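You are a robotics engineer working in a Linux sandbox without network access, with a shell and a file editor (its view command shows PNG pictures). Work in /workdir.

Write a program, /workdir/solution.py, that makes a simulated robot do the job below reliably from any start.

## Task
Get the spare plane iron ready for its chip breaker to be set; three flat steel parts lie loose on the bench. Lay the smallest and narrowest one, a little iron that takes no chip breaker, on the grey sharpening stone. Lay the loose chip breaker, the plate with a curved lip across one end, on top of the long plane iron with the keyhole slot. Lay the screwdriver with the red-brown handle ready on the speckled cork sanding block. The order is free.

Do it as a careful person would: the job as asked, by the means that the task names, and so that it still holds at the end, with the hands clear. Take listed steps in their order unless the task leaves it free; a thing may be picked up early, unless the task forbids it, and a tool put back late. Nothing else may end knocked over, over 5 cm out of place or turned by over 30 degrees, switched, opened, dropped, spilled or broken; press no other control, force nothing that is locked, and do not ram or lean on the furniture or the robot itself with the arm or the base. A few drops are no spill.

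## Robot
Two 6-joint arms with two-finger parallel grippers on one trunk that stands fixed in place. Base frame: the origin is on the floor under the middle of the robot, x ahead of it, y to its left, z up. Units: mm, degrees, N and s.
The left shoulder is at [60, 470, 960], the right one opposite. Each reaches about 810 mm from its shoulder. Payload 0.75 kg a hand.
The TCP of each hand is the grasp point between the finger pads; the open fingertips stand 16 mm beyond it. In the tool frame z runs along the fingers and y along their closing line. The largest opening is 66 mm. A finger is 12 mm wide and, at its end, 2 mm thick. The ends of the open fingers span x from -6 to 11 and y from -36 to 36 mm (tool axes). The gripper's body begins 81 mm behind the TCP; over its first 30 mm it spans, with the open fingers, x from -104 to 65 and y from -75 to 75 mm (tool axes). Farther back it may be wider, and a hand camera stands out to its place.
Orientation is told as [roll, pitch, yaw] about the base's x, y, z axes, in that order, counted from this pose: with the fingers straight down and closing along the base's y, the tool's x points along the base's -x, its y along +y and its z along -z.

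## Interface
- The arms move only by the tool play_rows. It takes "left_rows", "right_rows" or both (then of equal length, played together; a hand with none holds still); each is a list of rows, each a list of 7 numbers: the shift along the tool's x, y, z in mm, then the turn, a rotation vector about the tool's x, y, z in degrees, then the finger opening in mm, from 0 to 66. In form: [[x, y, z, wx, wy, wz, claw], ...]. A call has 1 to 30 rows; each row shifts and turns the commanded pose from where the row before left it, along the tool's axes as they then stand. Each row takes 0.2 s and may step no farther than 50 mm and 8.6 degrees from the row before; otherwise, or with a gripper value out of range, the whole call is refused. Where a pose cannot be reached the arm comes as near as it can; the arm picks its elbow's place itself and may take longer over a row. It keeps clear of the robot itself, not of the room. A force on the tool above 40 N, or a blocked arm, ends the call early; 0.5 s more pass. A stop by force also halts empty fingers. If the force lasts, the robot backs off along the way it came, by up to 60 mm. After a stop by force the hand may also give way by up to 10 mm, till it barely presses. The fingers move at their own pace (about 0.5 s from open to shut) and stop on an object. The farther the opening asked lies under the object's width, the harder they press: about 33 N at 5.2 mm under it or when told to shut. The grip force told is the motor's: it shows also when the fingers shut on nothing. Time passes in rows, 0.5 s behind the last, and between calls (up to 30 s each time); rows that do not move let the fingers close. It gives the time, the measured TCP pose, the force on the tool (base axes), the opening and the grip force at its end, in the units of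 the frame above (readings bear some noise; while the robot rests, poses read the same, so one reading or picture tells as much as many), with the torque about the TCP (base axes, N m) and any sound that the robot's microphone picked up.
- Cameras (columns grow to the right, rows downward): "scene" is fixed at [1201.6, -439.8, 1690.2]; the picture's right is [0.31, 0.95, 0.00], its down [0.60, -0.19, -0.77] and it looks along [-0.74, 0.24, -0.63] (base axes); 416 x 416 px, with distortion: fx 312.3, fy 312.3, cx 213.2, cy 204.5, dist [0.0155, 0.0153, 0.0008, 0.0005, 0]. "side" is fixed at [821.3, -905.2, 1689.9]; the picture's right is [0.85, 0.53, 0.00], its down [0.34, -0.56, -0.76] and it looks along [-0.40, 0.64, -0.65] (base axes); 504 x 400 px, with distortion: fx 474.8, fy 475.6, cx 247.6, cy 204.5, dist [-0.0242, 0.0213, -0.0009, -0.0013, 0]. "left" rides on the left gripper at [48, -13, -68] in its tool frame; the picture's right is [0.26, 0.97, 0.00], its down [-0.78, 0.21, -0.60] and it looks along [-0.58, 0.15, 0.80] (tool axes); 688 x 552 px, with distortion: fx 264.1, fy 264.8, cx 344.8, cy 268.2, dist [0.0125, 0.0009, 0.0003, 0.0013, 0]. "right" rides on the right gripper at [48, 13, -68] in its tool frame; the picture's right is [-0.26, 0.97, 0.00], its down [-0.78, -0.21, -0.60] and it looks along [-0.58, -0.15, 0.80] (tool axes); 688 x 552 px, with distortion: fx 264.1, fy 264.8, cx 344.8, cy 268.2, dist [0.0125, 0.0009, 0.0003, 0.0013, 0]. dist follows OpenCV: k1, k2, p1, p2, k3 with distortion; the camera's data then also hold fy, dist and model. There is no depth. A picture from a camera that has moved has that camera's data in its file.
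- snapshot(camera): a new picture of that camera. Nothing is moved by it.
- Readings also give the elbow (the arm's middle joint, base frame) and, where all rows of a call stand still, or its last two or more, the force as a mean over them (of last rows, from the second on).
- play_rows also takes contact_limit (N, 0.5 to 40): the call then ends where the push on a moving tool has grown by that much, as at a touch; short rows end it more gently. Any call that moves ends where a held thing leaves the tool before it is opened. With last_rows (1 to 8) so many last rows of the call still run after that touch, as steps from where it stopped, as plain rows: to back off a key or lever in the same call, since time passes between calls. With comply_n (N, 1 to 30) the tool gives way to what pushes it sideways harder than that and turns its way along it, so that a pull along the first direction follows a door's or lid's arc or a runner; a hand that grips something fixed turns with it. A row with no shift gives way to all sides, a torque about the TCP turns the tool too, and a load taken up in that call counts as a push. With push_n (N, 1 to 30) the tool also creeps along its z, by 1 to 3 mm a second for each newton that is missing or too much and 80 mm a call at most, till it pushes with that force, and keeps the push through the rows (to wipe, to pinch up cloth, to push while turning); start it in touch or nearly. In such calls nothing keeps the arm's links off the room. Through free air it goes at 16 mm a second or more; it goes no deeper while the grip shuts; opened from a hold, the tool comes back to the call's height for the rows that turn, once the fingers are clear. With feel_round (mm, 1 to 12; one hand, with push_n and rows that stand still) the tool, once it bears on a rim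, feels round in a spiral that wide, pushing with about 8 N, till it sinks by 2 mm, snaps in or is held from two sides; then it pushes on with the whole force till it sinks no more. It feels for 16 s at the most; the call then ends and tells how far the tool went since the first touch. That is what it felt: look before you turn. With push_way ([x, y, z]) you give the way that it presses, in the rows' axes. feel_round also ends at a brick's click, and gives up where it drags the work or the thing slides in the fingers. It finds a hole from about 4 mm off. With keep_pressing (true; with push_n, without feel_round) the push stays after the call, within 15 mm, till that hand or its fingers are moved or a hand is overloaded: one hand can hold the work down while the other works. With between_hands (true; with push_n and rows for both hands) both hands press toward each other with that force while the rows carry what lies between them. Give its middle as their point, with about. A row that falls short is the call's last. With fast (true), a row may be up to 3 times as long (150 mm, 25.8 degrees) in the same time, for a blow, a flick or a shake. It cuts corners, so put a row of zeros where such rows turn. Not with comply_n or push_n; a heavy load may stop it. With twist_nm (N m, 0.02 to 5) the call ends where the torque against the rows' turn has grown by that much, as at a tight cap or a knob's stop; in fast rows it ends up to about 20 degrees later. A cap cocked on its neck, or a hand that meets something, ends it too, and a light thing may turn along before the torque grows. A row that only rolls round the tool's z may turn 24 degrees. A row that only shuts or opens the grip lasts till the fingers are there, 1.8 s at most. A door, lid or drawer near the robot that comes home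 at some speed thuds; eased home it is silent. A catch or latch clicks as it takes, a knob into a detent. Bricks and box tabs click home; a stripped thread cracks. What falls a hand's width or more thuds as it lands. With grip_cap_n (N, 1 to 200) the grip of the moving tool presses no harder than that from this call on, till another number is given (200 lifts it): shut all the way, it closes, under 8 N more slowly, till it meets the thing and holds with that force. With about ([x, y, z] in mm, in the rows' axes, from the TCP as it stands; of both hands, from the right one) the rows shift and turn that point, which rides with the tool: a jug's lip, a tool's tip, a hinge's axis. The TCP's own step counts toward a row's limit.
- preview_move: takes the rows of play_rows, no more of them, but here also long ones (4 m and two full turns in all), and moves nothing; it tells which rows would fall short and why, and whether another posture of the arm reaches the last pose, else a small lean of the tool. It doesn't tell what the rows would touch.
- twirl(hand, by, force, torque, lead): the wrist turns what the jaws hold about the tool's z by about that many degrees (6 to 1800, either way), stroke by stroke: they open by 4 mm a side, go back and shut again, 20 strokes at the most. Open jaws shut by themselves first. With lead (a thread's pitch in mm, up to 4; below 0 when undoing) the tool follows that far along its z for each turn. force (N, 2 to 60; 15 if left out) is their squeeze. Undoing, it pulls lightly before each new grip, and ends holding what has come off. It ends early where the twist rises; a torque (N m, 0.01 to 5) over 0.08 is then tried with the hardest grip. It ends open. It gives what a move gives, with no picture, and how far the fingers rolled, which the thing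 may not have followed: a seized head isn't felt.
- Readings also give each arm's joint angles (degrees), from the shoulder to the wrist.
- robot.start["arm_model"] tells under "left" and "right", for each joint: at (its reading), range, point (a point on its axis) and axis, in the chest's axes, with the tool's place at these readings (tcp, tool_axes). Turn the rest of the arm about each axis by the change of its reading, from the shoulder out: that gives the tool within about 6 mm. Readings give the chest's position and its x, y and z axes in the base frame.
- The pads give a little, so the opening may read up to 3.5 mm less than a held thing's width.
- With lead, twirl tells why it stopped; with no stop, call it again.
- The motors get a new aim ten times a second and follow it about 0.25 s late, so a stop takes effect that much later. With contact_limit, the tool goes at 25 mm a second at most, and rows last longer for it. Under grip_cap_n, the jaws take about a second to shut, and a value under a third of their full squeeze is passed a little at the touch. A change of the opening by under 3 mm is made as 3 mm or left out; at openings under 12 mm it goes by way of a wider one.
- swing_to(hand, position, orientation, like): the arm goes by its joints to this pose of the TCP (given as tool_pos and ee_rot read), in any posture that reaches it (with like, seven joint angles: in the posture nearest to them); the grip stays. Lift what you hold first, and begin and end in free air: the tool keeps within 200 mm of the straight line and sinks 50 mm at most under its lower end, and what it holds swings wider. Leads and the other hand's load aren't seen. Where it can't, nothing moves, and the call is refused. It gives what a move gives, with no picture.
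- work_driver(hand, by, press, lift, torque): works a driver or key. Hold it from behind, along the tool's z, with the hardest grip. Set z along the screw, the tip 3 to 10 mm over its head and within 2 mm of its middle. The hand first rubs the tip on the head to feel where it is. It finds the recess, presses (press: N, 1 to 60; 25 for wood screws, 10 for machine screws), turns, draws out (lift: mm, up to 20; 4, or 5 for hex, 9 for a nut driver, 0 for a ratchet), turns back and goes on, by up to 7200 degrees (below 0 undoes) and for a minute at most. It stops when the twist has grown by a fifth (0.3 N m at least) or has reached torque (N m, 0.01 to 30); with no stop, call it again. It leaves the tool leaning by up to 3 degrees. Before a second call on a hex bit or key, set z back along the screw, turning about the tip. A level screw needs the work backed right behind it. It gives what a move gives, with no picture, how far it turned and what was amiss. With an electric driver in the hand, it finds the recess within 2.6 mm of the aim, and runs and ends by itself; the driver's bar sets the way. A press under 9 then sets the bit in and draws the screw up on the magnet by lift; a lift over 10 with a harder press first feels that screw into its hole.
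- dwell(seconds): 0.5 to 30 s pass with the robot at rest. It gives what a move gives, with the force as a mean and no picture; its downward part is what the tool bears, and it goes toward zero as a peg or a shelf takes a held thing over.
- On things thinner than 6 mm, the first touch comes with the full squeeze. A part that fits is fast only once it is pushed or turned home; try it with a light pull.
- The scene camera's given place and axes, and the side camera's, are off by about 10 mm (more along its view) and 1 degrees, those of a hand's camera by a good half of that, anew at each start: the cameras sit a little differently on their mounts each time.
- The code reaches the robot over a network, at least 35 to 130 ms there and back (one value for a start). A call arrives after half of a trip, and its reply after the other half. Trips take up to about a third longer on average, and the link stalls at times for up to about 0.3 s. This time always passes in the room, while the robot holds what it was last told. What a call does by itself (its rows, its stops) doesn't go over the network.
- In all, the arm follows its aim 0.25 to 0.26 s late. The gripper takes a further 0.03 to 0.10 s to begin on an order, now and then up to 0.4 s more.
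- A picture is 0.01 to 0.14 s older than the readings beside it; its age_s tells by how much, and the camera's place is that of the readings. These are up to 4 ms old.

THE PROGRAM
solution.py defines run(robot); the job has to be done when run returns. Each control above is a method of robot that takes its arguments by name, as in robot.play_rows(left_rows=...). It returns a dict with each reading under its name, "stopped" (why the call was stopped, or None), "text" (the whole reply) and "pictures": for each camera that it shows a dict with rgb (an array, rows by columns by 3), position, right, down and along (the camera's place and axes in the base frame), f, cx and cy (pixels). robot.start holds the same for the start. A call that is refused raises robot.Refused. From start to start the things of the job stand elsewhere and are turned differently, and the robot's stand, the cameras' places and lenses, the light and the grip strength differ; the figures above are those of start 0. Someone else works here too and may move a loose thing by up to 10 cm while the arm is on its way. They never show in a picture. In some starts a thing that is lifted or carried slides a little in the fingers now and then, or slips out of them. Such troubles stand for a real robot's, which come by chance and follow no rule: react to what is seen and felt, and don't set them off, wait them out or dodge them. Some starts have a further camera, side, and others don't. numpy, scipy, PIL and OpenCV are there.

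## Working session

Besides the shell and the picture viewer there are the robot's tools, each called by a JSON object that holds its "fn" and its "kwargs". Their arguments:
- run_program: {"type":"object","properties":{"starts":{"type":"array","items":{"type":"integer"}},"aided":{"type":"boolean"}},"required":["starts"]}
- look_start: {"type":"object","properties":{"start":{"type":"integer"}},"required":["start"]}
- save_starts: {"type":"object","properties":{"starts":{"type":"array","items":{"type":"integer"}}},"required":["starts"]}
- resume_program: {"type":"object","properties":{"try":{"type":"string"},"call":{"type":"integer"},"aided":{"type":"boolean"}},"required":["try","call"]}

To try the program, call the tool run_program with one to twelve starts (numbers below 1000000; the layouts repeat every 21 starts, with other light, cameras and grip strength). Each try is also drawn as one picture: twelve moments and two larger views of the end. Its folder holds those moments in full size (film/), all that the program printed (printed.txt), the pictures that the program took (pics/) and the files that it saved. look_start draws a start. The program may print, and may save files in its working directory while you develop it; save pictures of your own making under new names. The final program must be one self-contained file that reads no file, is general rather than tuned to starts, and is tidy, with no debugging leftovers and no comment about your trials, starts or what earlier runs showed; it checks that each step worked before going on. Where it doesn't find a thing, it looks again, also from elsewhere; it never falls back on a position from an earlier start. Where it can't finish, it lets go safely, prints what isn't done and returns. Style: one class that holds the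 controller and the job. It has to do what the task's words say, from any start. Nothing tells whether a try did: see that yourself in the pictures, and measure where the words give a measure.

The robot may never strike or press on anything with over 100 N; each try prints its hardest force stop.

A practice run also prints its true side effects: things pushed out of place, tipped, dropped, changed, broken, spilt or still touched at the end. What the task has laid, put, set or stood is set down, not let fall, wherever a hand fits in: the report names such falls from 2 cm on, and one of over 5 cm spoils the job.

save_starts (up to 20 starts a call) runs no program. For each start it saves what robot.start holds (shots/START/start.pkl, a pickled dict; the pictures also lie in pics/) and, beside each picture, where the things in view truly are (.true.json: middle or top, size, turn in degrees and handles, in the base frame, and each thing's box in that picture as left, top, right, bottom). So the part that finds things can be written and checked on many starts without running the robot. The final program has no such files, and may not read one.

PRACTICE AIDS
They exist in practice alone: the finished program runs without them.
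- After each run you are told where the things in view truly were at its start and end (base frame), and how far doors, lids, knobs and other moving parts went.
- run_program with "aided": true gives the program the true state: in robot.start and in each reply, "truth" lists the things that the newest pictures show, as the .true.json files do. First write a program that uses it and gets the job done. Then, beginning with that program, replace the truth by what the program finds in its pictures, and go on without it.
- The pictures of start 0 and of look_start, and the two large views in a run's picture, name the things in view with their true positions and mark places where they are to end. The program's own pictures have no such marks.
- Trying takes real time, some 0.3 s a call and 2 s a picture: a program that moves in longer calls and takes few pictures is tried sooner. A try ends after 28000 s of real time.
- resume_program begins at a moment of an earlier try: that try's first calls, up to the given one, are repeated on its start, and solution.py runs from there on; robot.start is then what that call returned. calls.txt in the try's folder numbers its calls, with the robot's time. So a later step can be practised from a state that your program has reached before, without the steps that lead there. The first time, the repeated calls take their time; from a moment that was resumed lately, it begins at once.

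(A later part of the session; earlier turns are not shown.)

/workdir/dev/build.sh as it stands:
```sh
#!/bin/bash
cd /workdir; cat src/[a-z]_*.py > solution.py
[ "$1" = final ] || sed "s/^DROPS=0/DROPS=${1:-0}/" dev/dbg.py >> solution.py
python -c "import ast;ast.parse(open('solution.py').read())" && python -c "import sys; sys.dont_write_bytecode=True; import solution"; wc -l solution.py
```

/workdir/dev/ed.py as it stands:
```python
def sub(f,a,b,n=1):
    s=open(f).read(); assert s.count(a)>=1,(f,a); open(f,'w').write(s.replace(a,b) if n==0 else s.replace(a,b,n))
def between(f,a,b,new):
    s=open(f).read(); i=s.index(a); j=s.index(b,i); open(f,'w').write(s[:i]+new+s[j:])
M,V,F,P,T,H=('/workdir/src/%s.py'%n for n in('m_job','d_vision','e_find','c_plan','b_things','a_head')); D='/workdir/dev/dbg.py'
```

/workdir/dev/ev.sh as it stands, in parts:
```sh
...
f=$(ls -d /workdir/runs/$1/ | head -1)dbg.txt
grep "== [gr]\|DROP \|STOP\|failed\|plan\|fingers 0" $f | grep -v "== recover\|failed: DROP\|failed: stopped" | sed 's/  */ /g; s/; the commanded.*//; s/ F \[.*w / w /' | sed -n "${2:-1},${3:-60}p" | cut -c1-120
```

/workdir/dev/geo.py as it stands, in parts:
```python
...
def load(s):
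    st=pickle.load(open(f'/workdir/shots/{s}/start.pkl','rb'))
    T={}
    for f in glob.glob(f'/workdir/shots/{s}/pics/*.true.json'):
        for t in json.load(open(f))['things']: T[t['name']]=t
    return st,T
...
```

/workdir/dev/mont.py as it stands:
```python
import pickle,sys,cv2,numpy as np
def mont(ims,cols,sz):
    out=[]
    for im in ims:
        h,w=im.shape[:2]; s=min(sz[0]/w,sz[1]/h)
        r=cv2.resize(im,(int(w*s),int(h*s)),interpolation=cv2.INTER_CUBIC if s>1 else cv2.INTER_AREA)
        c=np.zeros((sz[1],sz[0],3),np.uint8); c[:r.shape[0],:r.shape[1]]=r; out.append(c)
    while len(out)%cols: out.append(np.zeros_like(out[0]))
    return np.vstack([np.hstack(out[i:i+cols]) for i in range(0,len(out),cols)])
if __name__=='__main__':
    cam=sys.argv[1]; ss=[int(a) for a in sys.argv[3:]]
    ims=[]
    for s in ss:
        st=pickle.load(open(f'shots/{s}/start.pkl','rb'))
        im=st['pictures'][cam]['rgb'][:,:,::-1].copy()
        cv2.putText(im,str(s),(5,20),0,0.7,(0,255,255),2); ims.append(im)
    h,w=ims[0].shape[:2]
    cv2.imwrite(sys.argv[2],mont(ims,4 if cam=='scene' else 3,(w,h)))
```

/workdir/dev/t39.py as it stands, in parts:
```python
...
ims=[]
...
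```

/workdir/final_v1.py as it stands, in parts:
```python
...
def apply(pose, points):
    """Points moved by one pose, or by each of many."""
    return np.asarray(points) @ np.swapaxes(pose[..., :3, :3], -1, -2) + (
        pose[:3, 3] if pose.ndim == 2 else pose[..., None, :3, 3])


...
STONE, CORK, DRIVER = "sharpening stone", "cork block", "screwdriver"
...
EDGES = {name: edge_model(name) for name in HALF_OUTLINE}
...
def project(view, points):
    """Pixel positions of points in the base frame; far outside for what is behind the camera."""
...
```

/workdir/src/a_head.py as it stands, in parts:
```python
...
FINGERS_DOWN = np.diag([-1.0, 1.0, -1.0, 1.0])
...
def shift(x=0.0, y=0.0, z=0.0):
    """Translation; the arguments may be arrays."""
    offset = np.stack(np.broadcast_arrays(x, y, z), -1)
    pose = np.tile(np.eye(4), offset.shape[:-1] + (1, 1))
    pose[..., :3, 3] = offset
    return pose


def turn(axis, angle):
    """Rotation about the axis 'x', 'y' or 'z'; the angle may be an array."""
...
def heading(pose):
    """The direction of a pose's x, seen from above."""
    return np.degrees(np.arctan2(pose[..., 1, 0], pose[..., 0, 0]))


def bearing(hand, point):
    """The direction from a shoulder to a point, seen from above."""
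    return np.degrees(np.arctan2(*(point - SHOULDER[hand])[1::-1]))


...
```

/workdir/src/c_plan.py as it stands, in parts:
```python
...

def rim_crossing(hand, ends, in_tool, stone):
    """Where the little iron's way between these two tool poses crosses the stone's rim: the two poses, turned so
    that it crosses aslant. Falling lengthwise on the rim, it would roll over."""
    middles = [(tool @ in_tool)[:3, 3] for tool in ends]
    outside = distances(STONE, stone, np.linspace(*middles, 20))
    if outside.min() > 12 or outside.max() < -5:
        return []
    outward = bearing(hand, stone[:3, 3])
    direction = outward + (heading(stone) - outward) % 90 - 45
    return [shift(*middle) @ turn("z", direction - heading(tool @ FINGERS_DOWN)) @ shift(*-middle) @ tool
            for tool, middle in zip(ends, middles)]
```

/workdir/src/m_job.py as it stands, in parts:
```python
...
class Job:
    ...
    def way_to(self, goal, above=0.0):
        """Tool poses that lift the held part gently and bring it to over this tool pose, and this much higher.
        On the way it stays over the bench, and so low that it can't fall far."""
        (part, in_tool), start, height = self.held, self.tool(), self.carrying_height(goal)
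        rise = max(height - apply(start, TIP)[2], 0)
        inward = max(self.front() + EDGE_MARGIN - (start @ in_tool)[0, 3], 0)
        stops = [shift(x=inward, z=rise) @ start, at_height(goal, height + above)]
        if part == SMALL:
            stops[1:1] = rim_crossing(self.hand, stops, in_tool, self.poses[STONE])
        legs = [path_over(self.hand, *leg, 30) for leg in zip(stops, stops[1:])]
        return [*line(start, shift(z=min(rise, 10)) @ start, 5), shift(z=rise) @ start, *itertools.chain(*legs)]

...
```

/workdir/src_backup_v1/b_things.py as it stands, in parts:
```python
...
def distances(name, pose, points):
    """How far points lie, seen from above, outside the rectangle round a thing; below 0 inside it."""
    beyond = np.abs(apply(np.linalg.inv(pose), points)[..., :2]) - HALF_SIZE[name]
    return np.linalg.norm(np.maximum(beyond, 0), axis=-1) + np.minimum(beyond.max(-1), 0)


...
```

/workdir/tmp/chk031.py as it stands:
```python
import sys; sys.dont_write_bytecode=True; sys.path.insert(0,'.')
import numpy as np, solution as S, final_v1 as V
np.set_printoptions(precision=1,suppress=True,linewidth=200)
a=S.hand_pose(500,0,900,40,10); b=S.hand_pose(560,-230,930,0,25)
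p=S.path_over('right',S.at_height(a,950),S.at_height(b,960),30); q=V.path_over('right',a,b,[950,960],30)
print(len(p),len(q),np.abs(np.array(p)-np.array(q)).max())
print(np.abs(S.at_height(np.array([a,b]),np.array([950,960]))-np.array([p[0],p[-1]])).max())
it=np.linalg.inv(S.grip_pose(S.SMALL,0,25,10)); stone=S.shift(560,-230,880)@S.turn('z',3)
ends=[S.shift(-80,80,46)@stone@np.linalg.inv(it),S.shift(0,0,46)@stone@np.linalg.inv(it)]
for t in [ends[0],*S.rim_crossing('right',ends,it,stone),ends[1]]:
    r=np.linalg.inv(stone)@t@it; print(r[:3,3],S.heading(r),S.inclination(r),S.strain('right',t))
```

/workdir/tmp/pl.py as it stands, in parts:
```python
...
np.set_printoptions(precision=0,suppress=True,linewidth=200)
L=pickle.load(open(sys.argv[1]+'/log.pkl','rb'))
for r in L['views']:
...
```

```bash
cd /workdir; sed -n 1,400p src/e_find.py | grep -n "def locate" ; awk '/^def locate\(/,/^def locate_fallen/' src/e_find.py; awk '/^def refine\(/,/^def [a-z_]*\(.*NOPE/' src/d_vision.py src/e_find.py | head -90
```

```text
151:def locate(view, name, poses, span, tilt):
167:def locate_fallen(view, name, poses, tilt):
def locate(view, name, poses, span, tilt):
    """Find a thing at or near the pose it had, else within span of it. Gives its pose or None."""
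    expected = poses[name]
    guesses = [(expected, 5), (expected, 10), (expected, 18)]
    guesses += [(expected @ shift(x, y), 8) for x, y in ((-12, 0), (12, 0), (0, -12), (0, 12), (-24, 0), (24, 0))]
    best = best_fit(view, name, guesses, tilt, expected)
    if best[1] < GOOD_FIT and span:
        propped = ((expected @ shift(z=abs(pitch) / 2) @ turn("y", pitch), slack)
                   for pitch in (9, -9, 18, -18) for slack in (6, 14) if name not in (STONE, CORK))
        for pose, quality in (best_fit(view, name, propped, tilt),
                              detect(view, name, poses, expected[:2, 3], (span, span), tilt)):
            if quality > max(GOOD_FIT, best[1] + 0.1):
                best = pose, quality
    return best[0] if best[1] > (FAIR_FIT if lies_on_bench(expected) else FAINT_FIT) else None


def locate_fallen(view, name, poses, tilt):
def refine(view, name, pose, slack, tilt, check_colour):
    """Fit a thing that lies within about slack of this pose. Gives its pose and how well it fits, from 0 to 1."""
    models = edges_seen(name, (np.linalg.inv(pose) @ view["camera"])[:3, 3])
    fits = [fit_model(view, name, model, pose, slack, tilt, check_colour) for model in models]
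    return max(fits, key=lambda fit: fit[1])


def fit_model(view, name, model, pose, slack, tilt, check_colour):
    """Fit one edge model. It counts only if enough of it is in sight, both lengthwise and crosswise."""
    (points, directions), camera = model, (np.linalg.inv(pose) @ view["camera"])[:3, 3]
    if (sample(view["free"], project(view, apply(pose, points)), 0) > 0).mean() < 0.15:
        return pose, 0.0
    scale = view["f"] / np.linalg.norm(camera)
    widest = np.clip(slack * scale, 4, 30)
    finest = np.clip(1.6 * scale, 2, 5) if name == DRIVER else np.clip(1.1 * scale, 2, 3.5)
    reaches = np.r_[widest, np.geomspace(widest, finest, 5)]
    sigma = [1.5 * slack, 1.5 * slack, slack, tilt / 3 if name == DRIVER else tilt, tilt, 0.7 * slack]
    fitted, in_sight, fits = fit_edges(view, name, model, pose, sigma, reaches)
    crosswise = np.abs(directions @ [0, camera[2], -camera[1]]) > 0.3 * np.linalg.norm(camera[1:])
    groups = in_sight & crosswise, in_sight & ~crosswise
    if in_sight.mean() < (0.2 if name == LONG else 0.33) or groups[0].sum() < 3 or groups[1].sum() < 14:
        return pose, 0.0
    change = step_between(pose, fitted)
    if np.linalg.norm(change[3:5]) > 4 * tilt or abs(change[2]) > 3 * slack:
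        return pose, 0.0
    quality = min(np.mean([fits[group].mean() for group in groups]), 0.75 + 0.35 * in_sight.mean())
    if slack > 5 or quality < SURE_FIT:  # a sure fit just where it was expected needs no other proof
        if (groups[0].sum() < 7 or check_colour and not has_its_colour(view, name, fitted)
                or groove_depth(view, name, fitted) > 0.12):
            return pose, 0.0
    return fitted, quality


def likeness(name, channels, seen):
    """How much each pixel of a bench map looks like the thing rather than like the wood."""
    light = seen & (channels[0] > np.percentile(channels[0][seen], 80) - 0.7)
    brightness, warmth, redness = (c - np.median(c[light]) for c in channels)
    if name == DRIVER:
        value = (redness - 0.1) / 0.2
    elif name == CORK:
        value = np.minimum(redness / 0.06, brightness / 0.25)
    else:
        value = (0.8 * np.maximum(brightness - 0.1, 0) - warmth / 0.22) * (brightness > -0.7)
    return np.where(seen, np.clip(value, -0.2, 1), 0.2).astype(np.float32)


def candidates(view, name, centre, span, count):
    """The likeliest poses of a thing on the bench within span of centre, by its colour and outline."""
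    cell = 2.5
    corners = outline(name)[outline(name)[:, 0] > -12] if name == DRIVER else outline(name)
    radius = int(np.linalg.norm(corners[:, :2], axis=1).max() * 1.12 / cell) + 6
    xs, ys = (c + cell * np.arange(-(s // cell) - radius, s // cell + radius + 1) for c, s in zip(centre, span))
    x, y = np.meshgrid(xs, ys)
    plane = np.stack([x, y, np.full_like(x, BENCH_Z + corners[:, 2].mean())], -1)
    pixels = project(view, plane)
    rays = view["camera"][:3, 3] - plane
    seen = (sample(view["free"], pixels, 0) > 0) & (rays[..., 2] > 0.4 * np.linalg.norm(rays, axis=-1))
    if seen.sum() < 300:
        return []
    like = likeness(name, [sample(cv2.GaussianBlur(c, (0, 0), 1), pixels) for c in view["channels"]], seen)
    best, best_yaw = -np.inf, 0
    for yaw, scale in itertools.product(range(0, 360 if name == DRIVER else 180, 6), (0.9, 1.0, 1.1)):
        body = np.zeros((2 * radius + 1,) * 2, np.uint8)
        polygon = apply(turn("z", yaw), corners)[:, :2] * scale / cell + radius
        cv2.fillPoly(body, [np.rint(8 * polygon).astype(np.int32)], 1, shift=3)
        rim = cv2.dilate(body, cv2.getStructuringElement(cv2.MORPH_ELLIPSE, (9, 9))) - body
        score = cv2.matchTemplate(like, (body / body.sum() - rim / rim.sum()).astype(np.float32), cv2.TM_CCORR)
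        best, best_yaw = np.maximum(best, score), np.where(score > best, yaw, best_yaw)
    poses = []
    while len(poses) < count and best.max() > 0.2:
        row, column = np.unravel_index(best.argmax(), best.shape)
        poses.append(shift(xs[column + radius], ys[row + radius], BENCH_Z) @ turn("z", best_yaw[row, column]))
        best[max(row - 7, 0):row + 8, max(column - 7, 0):column + 8] = 0
    return poses


def best_fit(view, name, guesses, tilt, expected=None):
    """Refine one guess after another, each a pose and its slack, until one surely fits. A fit counts for less if it
    lies far from the expected pose."""
    best = (None, 0.0)
    for guess, slack in guesses:
        lean = tilt if inclination(guess) < 1 else 8.0
        pose, quality = refine(view, name, guess, slack, lean, name == DRIVER or lies_on_bench(guess))
        if expected is not None:
            quality -= np.clip((np.linalg.norm(step_between(expected, pose)[:3] * [1, 1, 1.5]) - 6) / 130, 0, 0.1)
        best = max(best, (pose, quality), key=lambda fit: fit[1])
        if best[1] > SURE_FIT:
            break
    return best
```

```bash
cd /workdir; cat > tmp/sh.py <<'E'
import sys,pickle,numpy as np,cv2
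sys.dont_write_bytecode=True; sys.path.insert(0,'.'); sys.path.insert(0,'dev')
from final_v1 import *
from mont import mont
L=pickle.load(open(sys.argv[1]+'/log.pkl','rb')); ims=[]
for r in L['views']:
    if r['n'] in map(int,sys.argv[2:]):
        im=r['view']['rgb'][:,:,::-1].copy()
        for n,p in r['before'].items():
            if n==STONE:
                for u in project(r['view'],apply(p,EDGES[n][0])):
                    if np.isfinite(u).all() and abs(u).max()<2000: cv2.circle(im,(int(u[0]),int(u[1])),1,(0,255,0),-1)
        cv2.putText(im,str(r['n']),(5,20),0,0.7,(0,255,255),2); ims.append(im)
cv2.imwrite('tmp/v.png',mont(ims,2,(600,481)))
E
python3 tmp/sh.py runs/031_start20 57 80 82 84
```

```text
(no output)
```

View /workdir/tmp/v.png

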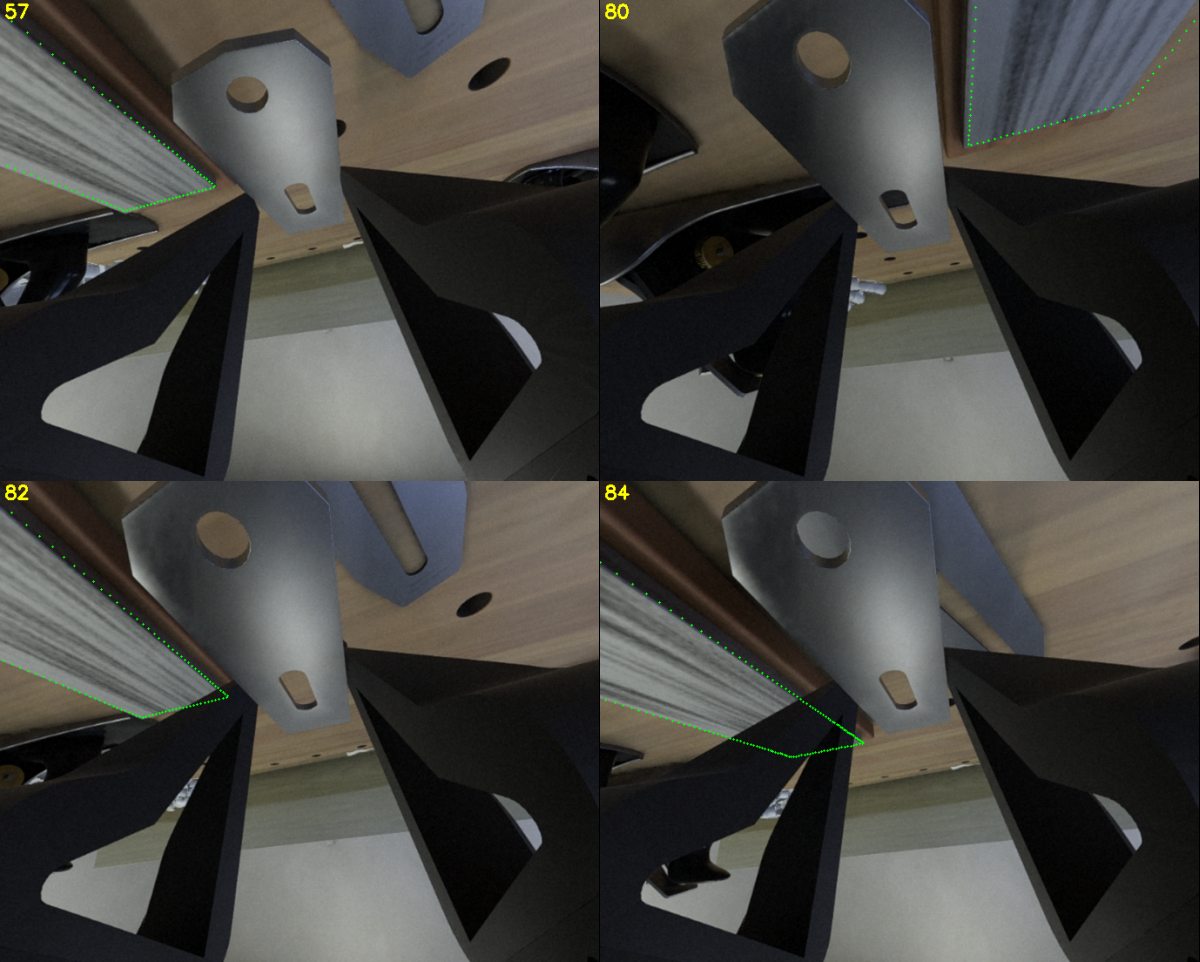

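```bash
cd /workdir; for s in 9 12; do echo "--- $s"; grep "== [ags]\|DROP \|STOP\|failed\|plan\|fingers 0" runs/031_start$s/dbg.txt | grep -v "== survey\|failed: DROP" | sed 's/  */ /g; s/; the commanded.*//; s/ F \[.*w / w /; s/(the readings.*//' | cut -c1-130; done
```

```text
--- 9
 plan little iron 15.7 left [ 0. 25. 0.] [488.3 48. -90. ]
 plan little iron 13.5 left [ 0. 30. 0.] [ 488.1 36. -105. ]
[ 18 30.2] == grasp little iron
[ 28 41.1] fingers 0.0 l tip [519.3 43.5 881.3] dir -27 w 34.0
[ 29 41.1] == set_down 
 plan little iron 4.1 right [180. 35. 10.] None
 plan little iron 1.9 right [180. 35. 10.] None
[ 38 61.5] == grasp little iron
[ 50 75.3] fingers 0.0 r tip [489.7 27.8 882.5] dir 76 w 34.0
[ 51 75.3] == aim 
[ 53 79.8] == set_down 
[ 54 83.9] DROP little iron d -3 rel [-35.7 32.6 48.2] -136 r tip [ 566.4 -134.6 928.5] dir 48 w 34.0
 plan little iron 2.1 right [180. 25. 0.] None
 plan little iron 0.2 right [180. 25. 0.] None
[ 61 94.8] == grasp little iron
[ 72 107.6] fingers 0.0 r tip [ 579. -131.5 906.2] dir 47 w 34.2
[ 73 107.6] == aim 
[ 75 112.0] == set_down 
[ 76 115.6] DROP little iron d -7 rel [-46.7 30.3 43.6] -135 r tip [ 561.5 -124.8 925.9] dir 48 w 34.2
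 plan little iron 2.1 right [180. 25. 10.] None
 plan little iron 0.1 right [180. 25. 10.] None
[ 83 126.5] == grasp little iron
[ 94 138.2] fingers 0.0 r tip [ 558.9 -136.1 906.8] dir 48 w 34.0
[ 95 138.2] == aim 
[ 97 142.3] == set_down 
[ 98 145.8] DROP little iron d 15 rel [-57.6 52.3 46.5] -134 r tip [ 543.2 -110.9 929.6] dir 48 w 34.0
 plan little iron 15.1 right [180. 30. -30.] None
 plan little iron 23.4 right [180. 25. -30.] None
[105 153.2] == grasp little iron
 STOP stopped in row 2 (right hand): the force on the tool passed its limit at 40 N 
 STOP stopped in row 2 (right hand): the force on the tool passed its limit at 40 N 
 STOP stopped in row 2 (right hand): the force on the tool passed its limit at 40 N 
 STOP stopped in row 2 (right hand): the force on the tool passed its limit at 40 N 
 STOP stopped in row 2 (right hand): the force on the tool passed its limit at 40 N 
transfer failed: stopped in row 2 (right hand): the force on the tool passed its limit at 40 N 
 plan little iron 31.3 right [180. 20. -10.] None
 plan little iron 27.3 right [180. 25. -30.] None
[134 185.4] == grasp little iron
 STOP stopped in row 4 (right hand): the force on the tool passed its limit at 40 N 
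 STOP stopped in row 3 (right hand): the force on the tool passed its limit at 40 N 
[153 207.1] fingers 0.0 r tip [584.2 -80.2 880.9] dir 15 w 34.2
[154 207.1] == aim 
[156 209.4] == set_down 
[157 213.1] DROP little iron d 4 rel [-64.8 42.3 46.2] -135 r tip [566.8 -96. 926.8] dir 50 w 34.0
 plan little iron 3.8 right [180. 25. 20.] None
 plan little iron 1.9 right [180. 30. 20.] None
[164 222.0] == grasp little iron
[195 252.5] fingers 0.0 r tip [ 530.6 -122.5 902.7] dir 59 w 34.2
[196 252.5] == aim 
[198 256.2] == set_down 
--- 12
 plan little iron 5.1 right [ 0. 35. 0.] None
 plan little iron 6.7 right [ 0. 40. 10.] None
[ 9 16.2] == grasp little iron
[ 22 30.6] fingers 0.0 r tip [615.7 -40.3 881.3] dir 27 w 34.3
[ 23 30.6] == aim 
[ 25 33.5] == set_down 
[ 26 37.7] DROP little iron d -7 rel [-28.8 31.6 47.2] 46 r tip [ 612.7 -207.2 928.4] dir 43 w 34.0
 plan little iron 1.3 right [ 0. 25. 0.] None
 plan little iron -0.7 right [ 0. 25. 0.] None
[ 33 46.6] == grasp little iron
[ 41 56.3] fingers 0.0 r tip [ 609. -218.8 906.7] dir 45 w 34.0
[ 42 56.3] == aim 
[ 44 60.4] == set_down 
[ 45 64.0] DROP little iron d -6 rel [-32.6 31.9 47.4] 45 r tip [ 599.6 -210. 929.2] dir 43 w 34.0
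 plan little iron 2.5 right [ 0. 30. 0.] None
 plan little iron 3.0 right [ 0. 30. -10.] None
[ 52 74.5] == grasp little iron
[ 64 87.5] fingers 0.0 r tip [ 586.2 -185.7 892.1] dir 40 w 34.0
[ 65 87.5] == aim 
[ 67 90.8] == set_down 
[ 68 94.6] DROP little iron d 17 rel [-33.7 56.7 57.9] 43 r tip [ 587.5 -197.2 934.3] dir 44 w 34.0
 plan little iron 3.8 right [ 0. 30. -10.] None
 plan little iron 12.2 right [ 0. 20. -20.] None
[ 95 162.2] == grasp little iron
[132 201.1] fingers 0.0 r tip [ 568.4 -175.9 890.9] dir 14 w 5.7
transfer failed: it isn't in the fingers
 STOP stopped in row 3 (right hand): the held thing left the tool
f failed: stopped in row 3 (right hand): the held thing left the tool
 plan drag 99.6 right [ 578.8 -193.1 873.1] [ 642. -177.9 875. ] -30 40
transfer failed: it isn't where it was
 plan drag 42.6 right [ 575.6 -193.9 881.1] [ 659. -177.7 875. ] -15 35
 plan little iron 263.7 right [ 0. 15. -30.] None
 plan little iron 272.7 right [ 0. 10. -30.] None
[164 277.5] == grasp little iron
 STOP stopped in row 2 (right hand): the force on the tool passed its limit at 40 N 
 STOP stopped in row 3 (right hand): the force on the tool passed its limit at 43 N 
 STOP stopped in row 3 (right hand): the force on the tool passed its limit at 45 N 
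transfer failed: stopped in row 3 (right hand): the force on the tool passed its limit at 45 N 
 plan drag 4.9 right [ 577.4 -187.2 874.8] [490.9 -97. 875. ] -15 30
 plan little iron 250.2 right [ 0. 20. 30.] None
 plan little iron 245.7 right [ 0. 20. 20.] None
[188 303.0] == grasp little iron
transfer failed: the fingers don't get down beside it
 plan drag 9.4 right [ 578.3 -187.1 874.7] [490.5 -98.1 875. ] -30 35
 plan little iron 271.0 right [ 0. 25. 30.] None
 plan little iron 254.6 right [ 0. 25. 30.] None
[212 331.6] == grasp little iron
transfer failed: the fingers don't get down beside it
 plan drag inf left [ 590.5 -186.6 874. ] [ 671.8 -161.7 875. ] 0 10
 plan little iron 263.2 right [ 0. 25. 10.] None
 plan little iron 251.5 right [ 0. 25. 10.] None
[231 354.9] == grasp little iron
transfer failed: the fingers don't get down beside it
 plan drag 45.2 right [ 592.1 -186.1 874.3] [ 673.3 -161. 875. ] 0 35
 plan little iron 252.7 right [ 0. 20. 30.] None
 plan little iron 252.3 right [ 0. 20. 30.] None
[251 378.9] == grasp little iron
[266 395.1] fingers 0.0 r tip [ 630.8 -178. 881. ] dir 7 w 34.3
[267 395.1] == aim 
[269 397.6] == set_down 
[270 401.1] DROP little iron d 21 rel [-85. 58.1 46.6] 48 r tip [ 569.8 -167.3 930.1] dir 45 w 34.3
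 plan little iron 4.4 right [ 0. 25. -10.] None
 plan little iron 2.0 right [ 0. 25. 20.] None
[298 469.7] == grasp little iron
[310 484.7] fingers 0.0 r tip [ 556.8 -167.4 887.4] dir 42 w 34.0
[311 484.7] == aim 
[313 488.0] == set_down 
```

```bash
cd /workdir; cat > tmp/ed032.py <<'E'
import sys; sys.dont_write_bytecode=True; sys.path.insert(0,'dev')
from ed import *
s=open(P).read(); s=s[:s.index('def rim_crossing')]+'''def rim_crossing(hand, start, goal, in_tool, stone):
    """Tool poses that take the little iron aslant across the stone's rim, where its way from start to goal leads
    over it. Falling lengthwise on the rim, it would roll over."""
    middles = np.linspace(*((tool @ in_tool)[:3, 3] for tool in (start, goal)), 40)
    outside = distances(STONE, stone, middles)
    if outside.min() > 12 or outside.max() < -5:
        return []
    outward = bearing(hand, stone[:3, 3])
    direction = outward + (heading(stone) - outward) % 90 - 45
    aslant = turn("z", direction - heading(goal @ FINGERS_DOWN)) @ shift(*-middles[-1]) @ goal
    return [shift(*middle) @ aslant for middle in middles[(-18 < outside) & (outside < 38)][[0, -1]]]
'''
open(P,'w').write(s)
sub(M,'rim_crossing(self.hand, stops, in_tool','rim_crossing(self.hand, *stops, in_tool')
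E
python3 tmp/ed032.py; dev/build.sh 10; awk 'length>120' src/*.py; sed -i "s/S.rim_crossing('right',ends,it,stone)/S.rim_crossing('right',*ends,it,stone)/" tmp/chk031.py; python3 tmp/chk031.py
```

```text
1592 solution.py
10 10 0.0
5.684341886080802e-14
[-75.7  84.1  46. ] 1.4995838159746327e-16 8.537736462515939e-07 0.0
[-67.9  75.5  46. ] 45.0 8.537736462515939e-07 0.0
[-19.4  21.6  46. ] 45.0 8.537736462515939e-07 0.0
[ 0.  0. 46.] 1.4995838159746327e-16 8.537736462515939e-07 0.0
```

{"fn": "run_program", "kwargs": {"starts": [33,41,32,28,26,29], "aided": true}}

```text
start 33: the program ran to its end; ended at 180 s after 127 calls; force stops 0; side effects: none; picture: runs/032_start33/film.png
truly, at the start (base frame, mm): block plane iron middle [604.0, -53.0, 881.0], turned -63.0 degrees; diamond sharpening stone middle [629.0, -251.0, 893.0], turned 89.0 degrees; spare chip breaker middle [490.0, 73.0, 888.0], turned 0.0 degrees; spare iron middle [554.0, -132.0, 881.0], turned -63.0 degrees; chip breaker screwdriver middle [465.0, 333.0, 890.0], turned 124.0 degrees; sanding block middle [679.0, 155.0, 895.0], turned 7.0 degrees
truly, at the end (base frame, mm): block plane iron middle [618.0, -246.0, 907.0], turned -91.0 degrees; diamond sharpening stone middle [629.0, -251.0, 893.0], turned 89.0 degrees; spare chip breaker middle [490.0, 73.0, 888.0], turned 0.0 degrees; spare iron middle [554.0, -133.0, 881.0], turned -63.0 degrees; chip breaker screwdriver middle [465.0, 333.0, 890.0], turned 124.0 degrees; sanding block middle [679.0, 155.0, 895.0], turned 7.0 degrees; smoothing plane lateral lever middle [565.0, -515.0, 985.0], turned to 0.0 degrees (shut -24.0, open 24.0); smoothing plane cam lever middle [562.0, -538.0, 988.0],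 turned to -0.0 degrees (shut 0.0, open 95.0); smoothing plane iron middle [558.0, -559.0, 950.0], turned -8.0 degrees; smoothing plane depth wheel middle [560.0, -546.0, 914.0], turned to 60.0 degrees (shut -120.0, open 240.0); smoothing plane middle [557.0, -566.0, 942.0], turned -8.0 degrees; smoothing plane lever cap middle [555.0, -585.0, 939.0], turned -8.0 degrees; smoothing plane chip breaker middle [555.0, -583.0, 932.0], turned -8.0 degrees; jack plane cam lever middle [663.0, -515.0, 988.0], turned to -0.0 degrees (shut 0.0, open 95.0); beeswax block middle [610.0, 350.0, 891.0], turned 70.0 degrees; jack plane iron middle [659.0, -535.0, 950.0], turned -9.0 degrees
truly, parts that move: smoothing plane lateral lever turns from -24 (shut) to 24 (open) degrees: 0 at the start, 0 to 0 on the way, 0 at the end; smoothing plane depth wheel turns from -120 (shut) to 240 (open) degrees: 60 at the start, 60 to 60 on the way, 60 at the end; spare chip breaker screw turns from 0 (shut) to 180 (open) degrees: 179.9 at the start, 179.9 to 179.9 on the way, 179.9 at the end; smoothing plane cam lever turns from 0 (shut) to 95 (open) degrees: -0 at the start, -0 to -0 on the way, -0 at the end; short jack plane depth wheel turns from -120 (shut) to 240 (open) degrees: 60 at the start, 60 to 60 on the way, 60 at the end; short jack plane cam lever turns from 0 (shut) to 95 (open) degrees: -0 at the start, -0 to -0 on the way, -0 at the end; short jack plane lateral lever turns from -24 (shut) to 24 (open) degrees: 0 at the start, 0 to 0 on the way, 0 at the end; jack plane depth wheel turns from -120 (shut) to 240 (open) degrees: 60 at the start, 60 to 60 on the way, 60 at the end
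transfer failed: DROP
transfer failed: DROP
transfer failed: DROP
transfer failed: DROP
done

start 41: the program ran to its end; ended at 170 s after 105 calls; force stops 0; side effects: none; picture: runs/032_start41/film.png
truly, at the start (base frame, mm): block plane iron middle [451.0, 73.0, 881.0], turned 92.0 degrees; diamond sharpening stone middle [492.0, -170.0, 893.0], turned 86.0 degrees; spare chip breaker middle [440.0, 173.0, 888.0], turned 0.0 degrees; spare iron middle [504.0, -32.0, 881.0], turned -63.0 degrees; chip breaker screwdriver middle [565.0, 338.0, 890.0], turned -62.0 degrees; sanding block middle [610.0, 207.0, 895.0], turned 139.0 degrees; spare chip breaker screw middle [440.0, 192.0, 883.0], turned to 179.9 degrees (shut 0.0, open 180.0); beeswax block middle [560.0, 450.0, 891.0], turned 70.0 degrees
truly, at the end (base frame, mm): block plane iron middle [496.0, -170.0, 907.0], turned 86.0 degrees; diamond sharpening stone middle [492.0, -170.0, 893.0], turned 86.0 degrees; spare chip breaker middle [440.0, 173.0, 888.0], turned 0.0 degrees; spare iron middle [504.0, -32.0, 881.0], turned -63.0 degrees; chip breaker screwdriver middle [565.0, 338.0, 890.0], turned -62.0 degrees; sanding block middle [610.0, 207.0, 895.0], turned 139.0 degrees; smoothing plane cam lever middle [512.0, -438.0, 988.0], turned to -0.0 degrees (shut 0.0, open 95.0); smoothing plane lateral lever middle [515.0, -415.0, 985.0], turned to 0.0 degrees (shut -24.0, open 24.0); smoothing plane iron middle [508.0, -459.0, 950.0], turned -8.0 degrees; smoothing plane lever cap middle [505.0, -485.0, 939.0], turned -8.0 degrees; smoothing plane chip breaker middle [505.0, -483.0, 932.0], turned -8.0 degrees; smoothing plane middle [507.0, -466.0, 942.0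], turned -8.0 degrees; smoothing plane depth wheel middle [510.0, -446.0, 914.0], turned to 60.0 degrees (shut -120.0, open 240.0); jack plane cam lever middle [613.0, -415.0, 988.0], turned to -0.0 degrees (shut 0.0, open 95.0); jack plane lateral lever middle [616.0, -392.0, 986.0], turned to 0.0 degrees (shut -24.0, open 24.0); jack plane iron middle [609.0, -435.0, 950.0], turned -9.0 degrees
truly, parts that move: spare chip breaker screw turns from 0 (shut) to 180 (open) degrees: 179.9 at the start, 179.9 to 179.9 on the way, 179.9 at the end; smoothing plane cam lever turns from 0 (shut) to 95 (open) degrees: -0 at the start, -0 to -0 on the way, -0 at the end; smoothing plane lateral lever turns from -24 (shut) to 24 (open) degrees: 0 at the start, 0 to 0 on the way, 0 at the end; jack plane cam lever turns from 0 (shut) to 95 (open) degrees: -0 at the start, -0 to -0 on the way, -0 at the end; jack plane lateral lever turns from -24 (shut) to 24 (open) degrees: 0 at the start, 0 to 0 on the way, 0 at the end; smoothing plane depth wheel turns from -120 (shut) to 240 (open) degrees: 60 at the start, 60 to 60 on the way, 60 at the end; short jack plane depth wheel turns from -120 (shut) to 240 (open) degrees: 60 at the start, 60 to 60 on the way, 60 at the end; short jack plane cam lever turns from 0 (shut) to 95 (open) degrees: -0 at the start, -0 to -0 on the way, -0 at the end
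transfer failed: DROP
transfer failed: DROP
done

start 32: the program ran to its end; ended at 216 s after 160 calls; force stops 0; side effects: none; picture: runs/032_start32/film.png
truly, at the start (base frame, mm): block plane iron middle [498.0, 40.0, 881.0], turned -135.0 degrees; diamond sharpening stone middle [590.0, -170.0, 893.0], turned 90.0 degrees; spare chip breaker middle [490.0, 173.0, 888.0], turned 0.0 degrees; spare iron middle [554.0, -32.0, 881.0], turned -63.0 degrees; chip breaker screwdriver middle [508.0, 289.0, 890.0], turned 85.0 degrees; sanding block middle [650.0, 177.0, 895.0], turned -121.0 degrees; spare chip breaker screw middle [490.0, 192.0, 883.0], turned to 179.9 degrees (shut 0.0, open 180.0); beeswax block middle [610.0, 450.0, 891.0], turned 70.0 degrees
truly, at the end (base frame, mm): block plane iron middle [583.0, -170.0, 907.0], turned 90.0 degrees; diamond sharpening stone middle [590.0, -170.0, 893.0], turned 90.0 degrees; spare chip breaker middle [490.0, 173.0, 888.0], turned 0.0 degrees; spare iron middle [554.0, -30.0, 881.0], turned -64.0 degrees; chip breaker screwdriver middle [508.0, 289.0, 890.0], turned 85.0 degrees; sanding block middle [650.0, 177.0, 895.0], turned -121.0 degrees; smoothing plane cam lever middle [562.0, -438.0, 988.0], turned to -0.0 degrees (shut 0.0, open 95.0); smoothing plane iron middle [558.0, -459.0, 950.0], turned -8.0 degrees; smoothing plane lever cap middle [555.0, -485.0, 939.0], turned -8.0 degrees; smoothing plane chip breaker middle [555.0, -483.0, 932.0], turned -8.0 degrees; smoothing plane middle [557.0, -466.0, 942.0], turned -8.0 degrees; smoothing plane depth wheel middle [560.0, -446.0, 914.0], turned to 60.0 degrees (shut -120.0, open 240.0); jack plane cam lever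 middle [663.0, -415.0, 988.0], turned to -0.0 degrees (shut 0.0, open 95.0); jack plane lateral lever middle [666.0, -392.0, 986.0], turned to 0.0 degrees (shut -24.0, open 24.0); jack plane iron middle [659.0, -435.0, 950.0], turned -9.0 degrees; jack plane lever cap middle [655.0, -461.0, 939.0], turned -9.0 degrees
truly, parts that move: spare chip breaker screw turns from 0 (shut) to 180 (open) degrees: 179.9 at the start, 179.9 to 179.9 on the way, 179.9 at the end; smoothing plane cam lever turns from 0 (shut) to 95 (open) degrees: -0 at the start, -0 to -0 on the way, -0 at the end; smoothing plane lateral lever turns from -24 (shut) to 24 (open) degrees: 0 at the start, 0 to 0 on the way, 0 at the end; smoothing plane depth wheel turns from -120 (shut) to 240 (open) degrees: 60 at the start, 60 to 60 on the way, 60 at the end; jack plane cam lever turns from 0 (shut) to 95 (open) degrees: -0 at the start, -0 to -0 on the way, -0 at the end; jack plane depth wheel turns from -120 (shut) to 240 (open) degrees: 60 at the start, 60 to 60 on the way, 60 at the end; jack plane lateral lever turns from -24 (shut) to 24 (open) degrees: 0 at the start, 0 to 0 on the way, 0 at the end
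transfer failed: DROP
transfer failed: DROP
transfer failed: DROP
transfer failed: DROP
done

start 28: the program ran to its end; ended at 223 s after 167 calls; force stops 0; side effects: none; picture: runs/032_start28/film.png
truly, at the start (base frame, mm): block plane iron middle [545.0, -34.0, 881.0], turned -48.0 degrees; diamond sharpening stone middle [540.0, -270.0, 893.0], turned 90.0 degrees; spare chip breaker middle [440.0, 73.0, 888.0], turned 0.0 degrees; spare iron middle [504.0, -132.0, 881.0], turned -63.0 degrees; chip breaker screwdriver middle [457.0, 343.0, 890.0], turned 150.0 degrees; sanding block middle [558.0, 107.0, 895.0], turned -55.0 degrees; smoothing plane lever cap middle [505.0, -585.0, 939.0], turned -8.0 degrees; smoothing plane chip breaker middle [505.0, -583.0, 932.0], turned -8.0 degrees; smoothing plane iron middle [508.0, -559.0, 950.0], turned -8.0 degrees; smoothing plane cam lever middle [512.0, -538.0, 988.0], turned to -0.0 degrees (shut 0.0, open 95.0); poplar batten middle [549.0, -686.0, 884.0], turned -7.0 degrees; smoothing plane middle [507.0, -566.0, 942.0], turned -8.0 degrees; smoothing plane lateral lever middle [515.0, -515.0, 985.0], turned to 0.0 degrees (shut -24.0, open 24.0); smoothing plane depth wheel middle [510.0, -546.0, 914.0], turned to 60.0 degrees (shut -120.0, open 240.0); spare chip breaker screw middle [440.0, 92.0, 883.0], turned to 179.9 degrees (shut 0.0, open 180.0); jack plane lever cap middle [605.0, -561.0, 939.0], turned -9.0 degrees
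truly, at the end (base frame, mm): block plane iron middle [543.0, -270.0, 907.0], turned -91.0 degrees; diamond sharpening stone middle [540.0, -270.0, 893.0], turned 90.0 degrees; spare chip breaker middle [440.0, 73.0, 888.0], turned 0.0 degrees; spare iron middle [505.0, -141.0, 881.0], turned -61.0 degrees; chip breaker screwdriver middle [457.0, 343.0, 890.0], turned 150.0 degrees; sanding block middle [558.0, 107.0, 895.0], turned -55.0 degrees; smoothing plane lateral lever middle [515.0, -515.0, 985.0], turned to 0.0 degrees (shut -24.0, open 24.0); smoothing plane cam lever middle [512.0, -538.0, 988.0], turned to -0.0 degrees (shut 0.0, open 95.0); smoothing plane iron middle [508.0, -559.0, 950.0], turned -8.0 degrees; smoothing plane depth wheel middle [510.0, -546.0, 914.0], turned to 60.0 degrees (shut -120.0, open 240.0); smoothing plane middle [507.0, -566.0, 942.0], turned -8.0 degrees; smoothing plane lever cap middle [505.0, -585.0, 939.0], turned -8.0 degrees; smoothing plane chip breaker middle [505.0, -583.0, 932.0], turned -8.0 degrees; jack plane cam lever middle [613.0, -515.0, 988.0], turned to -0.0 degrees (shut 0.0, open 95.0); beeswax block middle [560.0, 350.0, 891.0], turned 70.0 degrees; jack plane iron middle [609.0, -535.0, 950.0], turned -9.0 degrees
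truly, parts that move: smoothing plane cam lever turns from 0 (shut) to 95 (open) degrees: -0 at the start, -0 to -0 on the way, -0 at the end; smoothing plane lateral lever turns from -24 (shut) to 24 (open) degrees: 0 at the start, 0 to 0 on the way, 0 at the end; smoothing plane depth wheel turns from -120 (shut) to 240 (open) degrees: 60 at the start, 60 to 60 on the way, 60 at the end; spare chip breaker screw turns from 0 (shut) to 180 (open) degrees: 179.9 at the start, 179.9 to 179.9 on the way, 179.9 at the end; jack plane cam lever turns from 0 (shut) to 95 (open) degrees: -0 at the start, -0 to -0 on the way, -0 at the end; jack plane lateral lever turns from -24 (shut) to 24 (open) degrees: 0 at the start, 0 to 0 on the way, 0 at the end; short jack plane depth wheel turns from -120 (shut) to 240 (open) degrees: 60 at the start, 60 to 60 on the way, 60 at the end; short jack plane cam lever turns from 0 (shut) to 95 (open) degrees: -0 at the start, -0 to -0 on the way, -0 at the end
transfer failed: DROP
transfer failed: it has moved
transfer failed: DROP
transfer failed: stopped in row 6 (right hand): the held thing left the tool
transfer failed: stopped in row 6 (right hand): the held thing left the tool
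transfer failed: DROP
transfer failed: DROP
done

start 26: the program ran to its end; ended at 174 s after 122 calls; force stops 0; side effects: none; picture: runs/032_start26/film.png
truly, at the start (base frame, mm): block plane iron middle [434.0, -74.0, 881.0], turned -13.0 degrees; diamond sharpening stone middle [518.0, -266.0, 893.0], turned -83.0 degrees; spare chip breaker middle [440.0, 73.0, 888.0], turned 0.0 degrees; spare iron middle [504.0, -132.0, 881.0], turned -63.0 degrees; chip breaker screwdriver middle [405.0, 277.0, 890.0], turned 51.0 degrees; sanding block middle [626.0, 109.0, 895.0], turned 0.0 degrees; spare chip breaker screw middle [440.0, 92.0, 883.0], turned to 179.9 degrees (shut 0.0, open 180.0); beeswax block middle [560.0, 350.0, 891.0], turned 70.0 degrees
truly, at the end (base frame, mm): block plane iron middle [521.0, -266.0, 907.0], turned -83.0 degrees; diamond sharpening stone middle [518.0, -266.0, 893.0], turned -83.0 degrees; spare chip breaker middle [440.0, 73.0, 888.0], turned 0.0 degrees; spare iron middle [504.0, -131.0, 881.0], turned -63.0 degrees; chip breaker screwdriver middle [405.0, 277.0, 890.0], turned 51.0 degrees; sanding block middle [626.0, 109.0, 895.0], turned 0.0 degrees; smoothing plane lateral lever middle [515.0, -515.0, 985.0], turned to 0.0 degrees (shut -24.0, open 24.0); smoothing plane cam lever middle [512.0, -538.0, 988.0], turned to -0.0 degrees (shut 0.0, open 95.0); smoothing plane iron middle [508.0, -559.0, 950.0], turned -8.0 degrees; smoothing plane depth wheel middle [510.0, -546.0, 914.0], turned to 60.0 degrees (shut -120.0, open 240.0); smoothing plane middle [507.0, -566.0, 942.0], turned -8.0 degrees; smoothing plane chip breaker middle [505.0, -583.0, 932.0], turned -8.0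 degrees; jack plane cam lever middle [613.0, -515.0, 988.0], turned to -0.0 degrees (shut 0.0, open 95.0); beeswax block middle [560.0, 350.0, 891.0], turned 70.0 degrees; jack plane iron middle [609.0, -535.0, 950.0], turned -9.0 degrees; jack plane lever cap middle [605.0, -561.0, 939.0], turned -9.0 degrees
truly, parts that move: spare chip breaker screw turns from 0 (shut) to 180 (open) degrees: 179.9 at the start, 179.9 to 179.9 on the way, 179.9 at the end; smoothing plane depth wheel turns from -120 (shut) to 240 (open) degrees: 60 at the start, 60 to 60 on the way, 60 at the end; jack plane depth wheel turns from -120 (shut) to 240 (open) degrees: 60 at the start, 60 to 60 on the way, 60 at the end; smoothing plane lateral lever turns from -24 (shut) to 24 (open) degrees: 0 at the start, 0 to 0 on the way, 0 at the end; smoothing plane cam lever turns from 0 (shut) to 95 (open) degrees: -0 at the start, -0 to -0 on the way, -0 at the end; jack plane lateral lever turns from -24 (shut) to 24 (open) degrees: 0 at the start, 0 to 0 on the way, 0 at the end; jack plane cam lever turns from 0 (shut) to 95 (open) degrees: -0 at the start, -0 to -0 on the way, -0 at the end
transfer failed: DROP
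transfer failed: DROP
transfer failed: DROP
transfer failed: DROP
done

start 29: the program ran to its end; ended at 709 s after 364 calls; force stops 0; side effects: none; picture: runs/032_start29/film.png
truly, at the start (base frame, mm): block plane iron middle [401.0, -7.0, 881.0], turned 112.0 degrees; diamond sharpening stone middle [507.0, -146.0, 893.0], turned 89.0 degrees; spare chip breaker middle [390.0, 173.0, 888.0], turned 0.0 degrees; spare iron middle [454.0, -32.0, 883.0], turned -63.0 degrees; chip breaker screwdriver middle [352.0, 358.0, 890.0], turned 0.0 degrees; sanding block middle [542.0, 239.0, 895.0], turned 46.0 degrees; spare chip breaker screw middle [390.0, 192.0, 883.0], turned to 179.9 degrees (shut 0.0, open 180.0); beeswax block middle [510.0, 450.0, 891.0], turned 70.0 degrees; smoothing plane lateral lever middle [465.0, -415.0, 985.0], turned to 0.0 degrees (shut -24.0, open 24.0); short jack plane cam lever middle [756.0, 304.0, 985.0], turned to -0.0 degrees (shut 0.0, open 95.0); short jack plane iron middle [755.0, 285.0, 946.0], turned -2.0 degrees; short jack plane lever cap middle [754.0, 259.0, 935.0], turned -2.0 degrees; smoothing plane cam lever middle [462.0, -438.0, 988.0], turned to -0.0 degrees (shut 0.0, open 95.0); short jack plane chip breaker middle [754.0, 261.0, 927.0], turned -2.0 degrees; short jack plane middle [755.0, 281.0, 943.0], turned -2.0 degrees; short jack plane depth wheel middle [756.0, 299.0, 911.0], turned to 60.0 degrees (shut -120.0, open 240.0)
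truly, at the end (base frame, mm): block plane iron middle [454.0, -80.0, 891.0], turned 96.0 degrees; diamond sharpening stone middle [507.0, -146.0, 893.0], turned 89.0 degrees; spare chip breaker middle [390.0, 173.0, 888.0], turned 0.0 degrees; spare iron middle [455.0, -33.0, 881.0], turned -64.0 degrees; chip breaker screwdriver middle [352.0, 358.0, 890.0], turned 0.0 degrees; sanding block middle [542.0, 239.0, 895.0], turned 46.0 degrees; smoothing plane cam lever middle [462.0, -438.0, 988.0], turned to -0.0 degrees (shut 0.0, open 95.0); smoothing plane lateral lever middle [465.0, -415.0, 985.0], turned to 0.0 degrees (shut -24.0, open 24.0); smoothing plane iron middle [458.0, -459.0, 950.0], turned -8.0 degrees; smoothing plane lever cap middle [455.0, -485.0, 939.0], turned -8.0 degrees; smoothing plane chip breaker middle [455.0, -483.0, 932.0], turned -8.0 degrees; smoothing plane middle [457.0, -466.0, 942.0], turned -8.0 degrees; smoothing plane depth wheel middle [460.0, -446.0, 914.0], turned to 60.0 degrees (shut -120.0, open 240.0); jack plane cam lever middle [563.0, -415.0, 988.0], turned to -0.0 degrees (shut 0.0, open 95.0); jack plane lateral lever middle [566.0, -392.0, 986.0], turned to 0.0 degrees (shut -24.0, open 24.0); jack plane iron middle [559.0, -435.0, 950.0], turned -9.0 degrees
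truly, parts that move: spare chip breaker screw turns from 0 (shut) to 180 (open) degrees: 179.9 at the start, 179.9 to 179.9 on the way, 179.9 at the end; smoothing plane lateral lever turns from -24 (shut) to 24 (open) degrees: 0 at the start, 0 to 0 on the way, 0 at the end; short jack plane cam lever turns from 0 (shut) to 95 (open) degrees: -0 at the start, -0 to -0 on the way, -0 at the end; smoothing plane cam lever turns from 0 (shut) to 95 (open) degrees: -0 at the start, -0 to -0 on the way, -0 at the end; short jack plane depth wheel turns from -120 (shut) to 240 (open) degrees: 60 at the start, 60 to 60 on the way, 60 at the end; jack plane depth wheel turns from -120 (shut) to 240 (open) degrees: 60 at the start, 60 to 60 on the way, 60 at the end; jack plane cam lever turns from 0 (shut) to 95 (open) degrees: -0 at the start, -0 to -0 on the way, -0 at the end; smoothing plane depth wheel turns from -120 (shut) to 240 (open) degrees: 60 at the start, 60 to 60 on the way, 60 at the end
transfer failed: DROP
transfer failed: DROP
transfer failed: stopped in row 12 (right hand): the held thing left the tool
transfer failed: can't find the little iron
transfer failed: it isn't where it was
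transfer failed: it isn't where it was
transfer failed: it isn't where it was
transfer failed: it isn't where it was
transfer failed: it isn't where it was
transfer failed: it isn't where it was
transfer failed: it isn't where it was
transfer failed: it isn't where it was
transfer failed: it isn't where it was
transfer failed: it isn't where it was
transfer failed: it isn't where it was
not done: little iron
```

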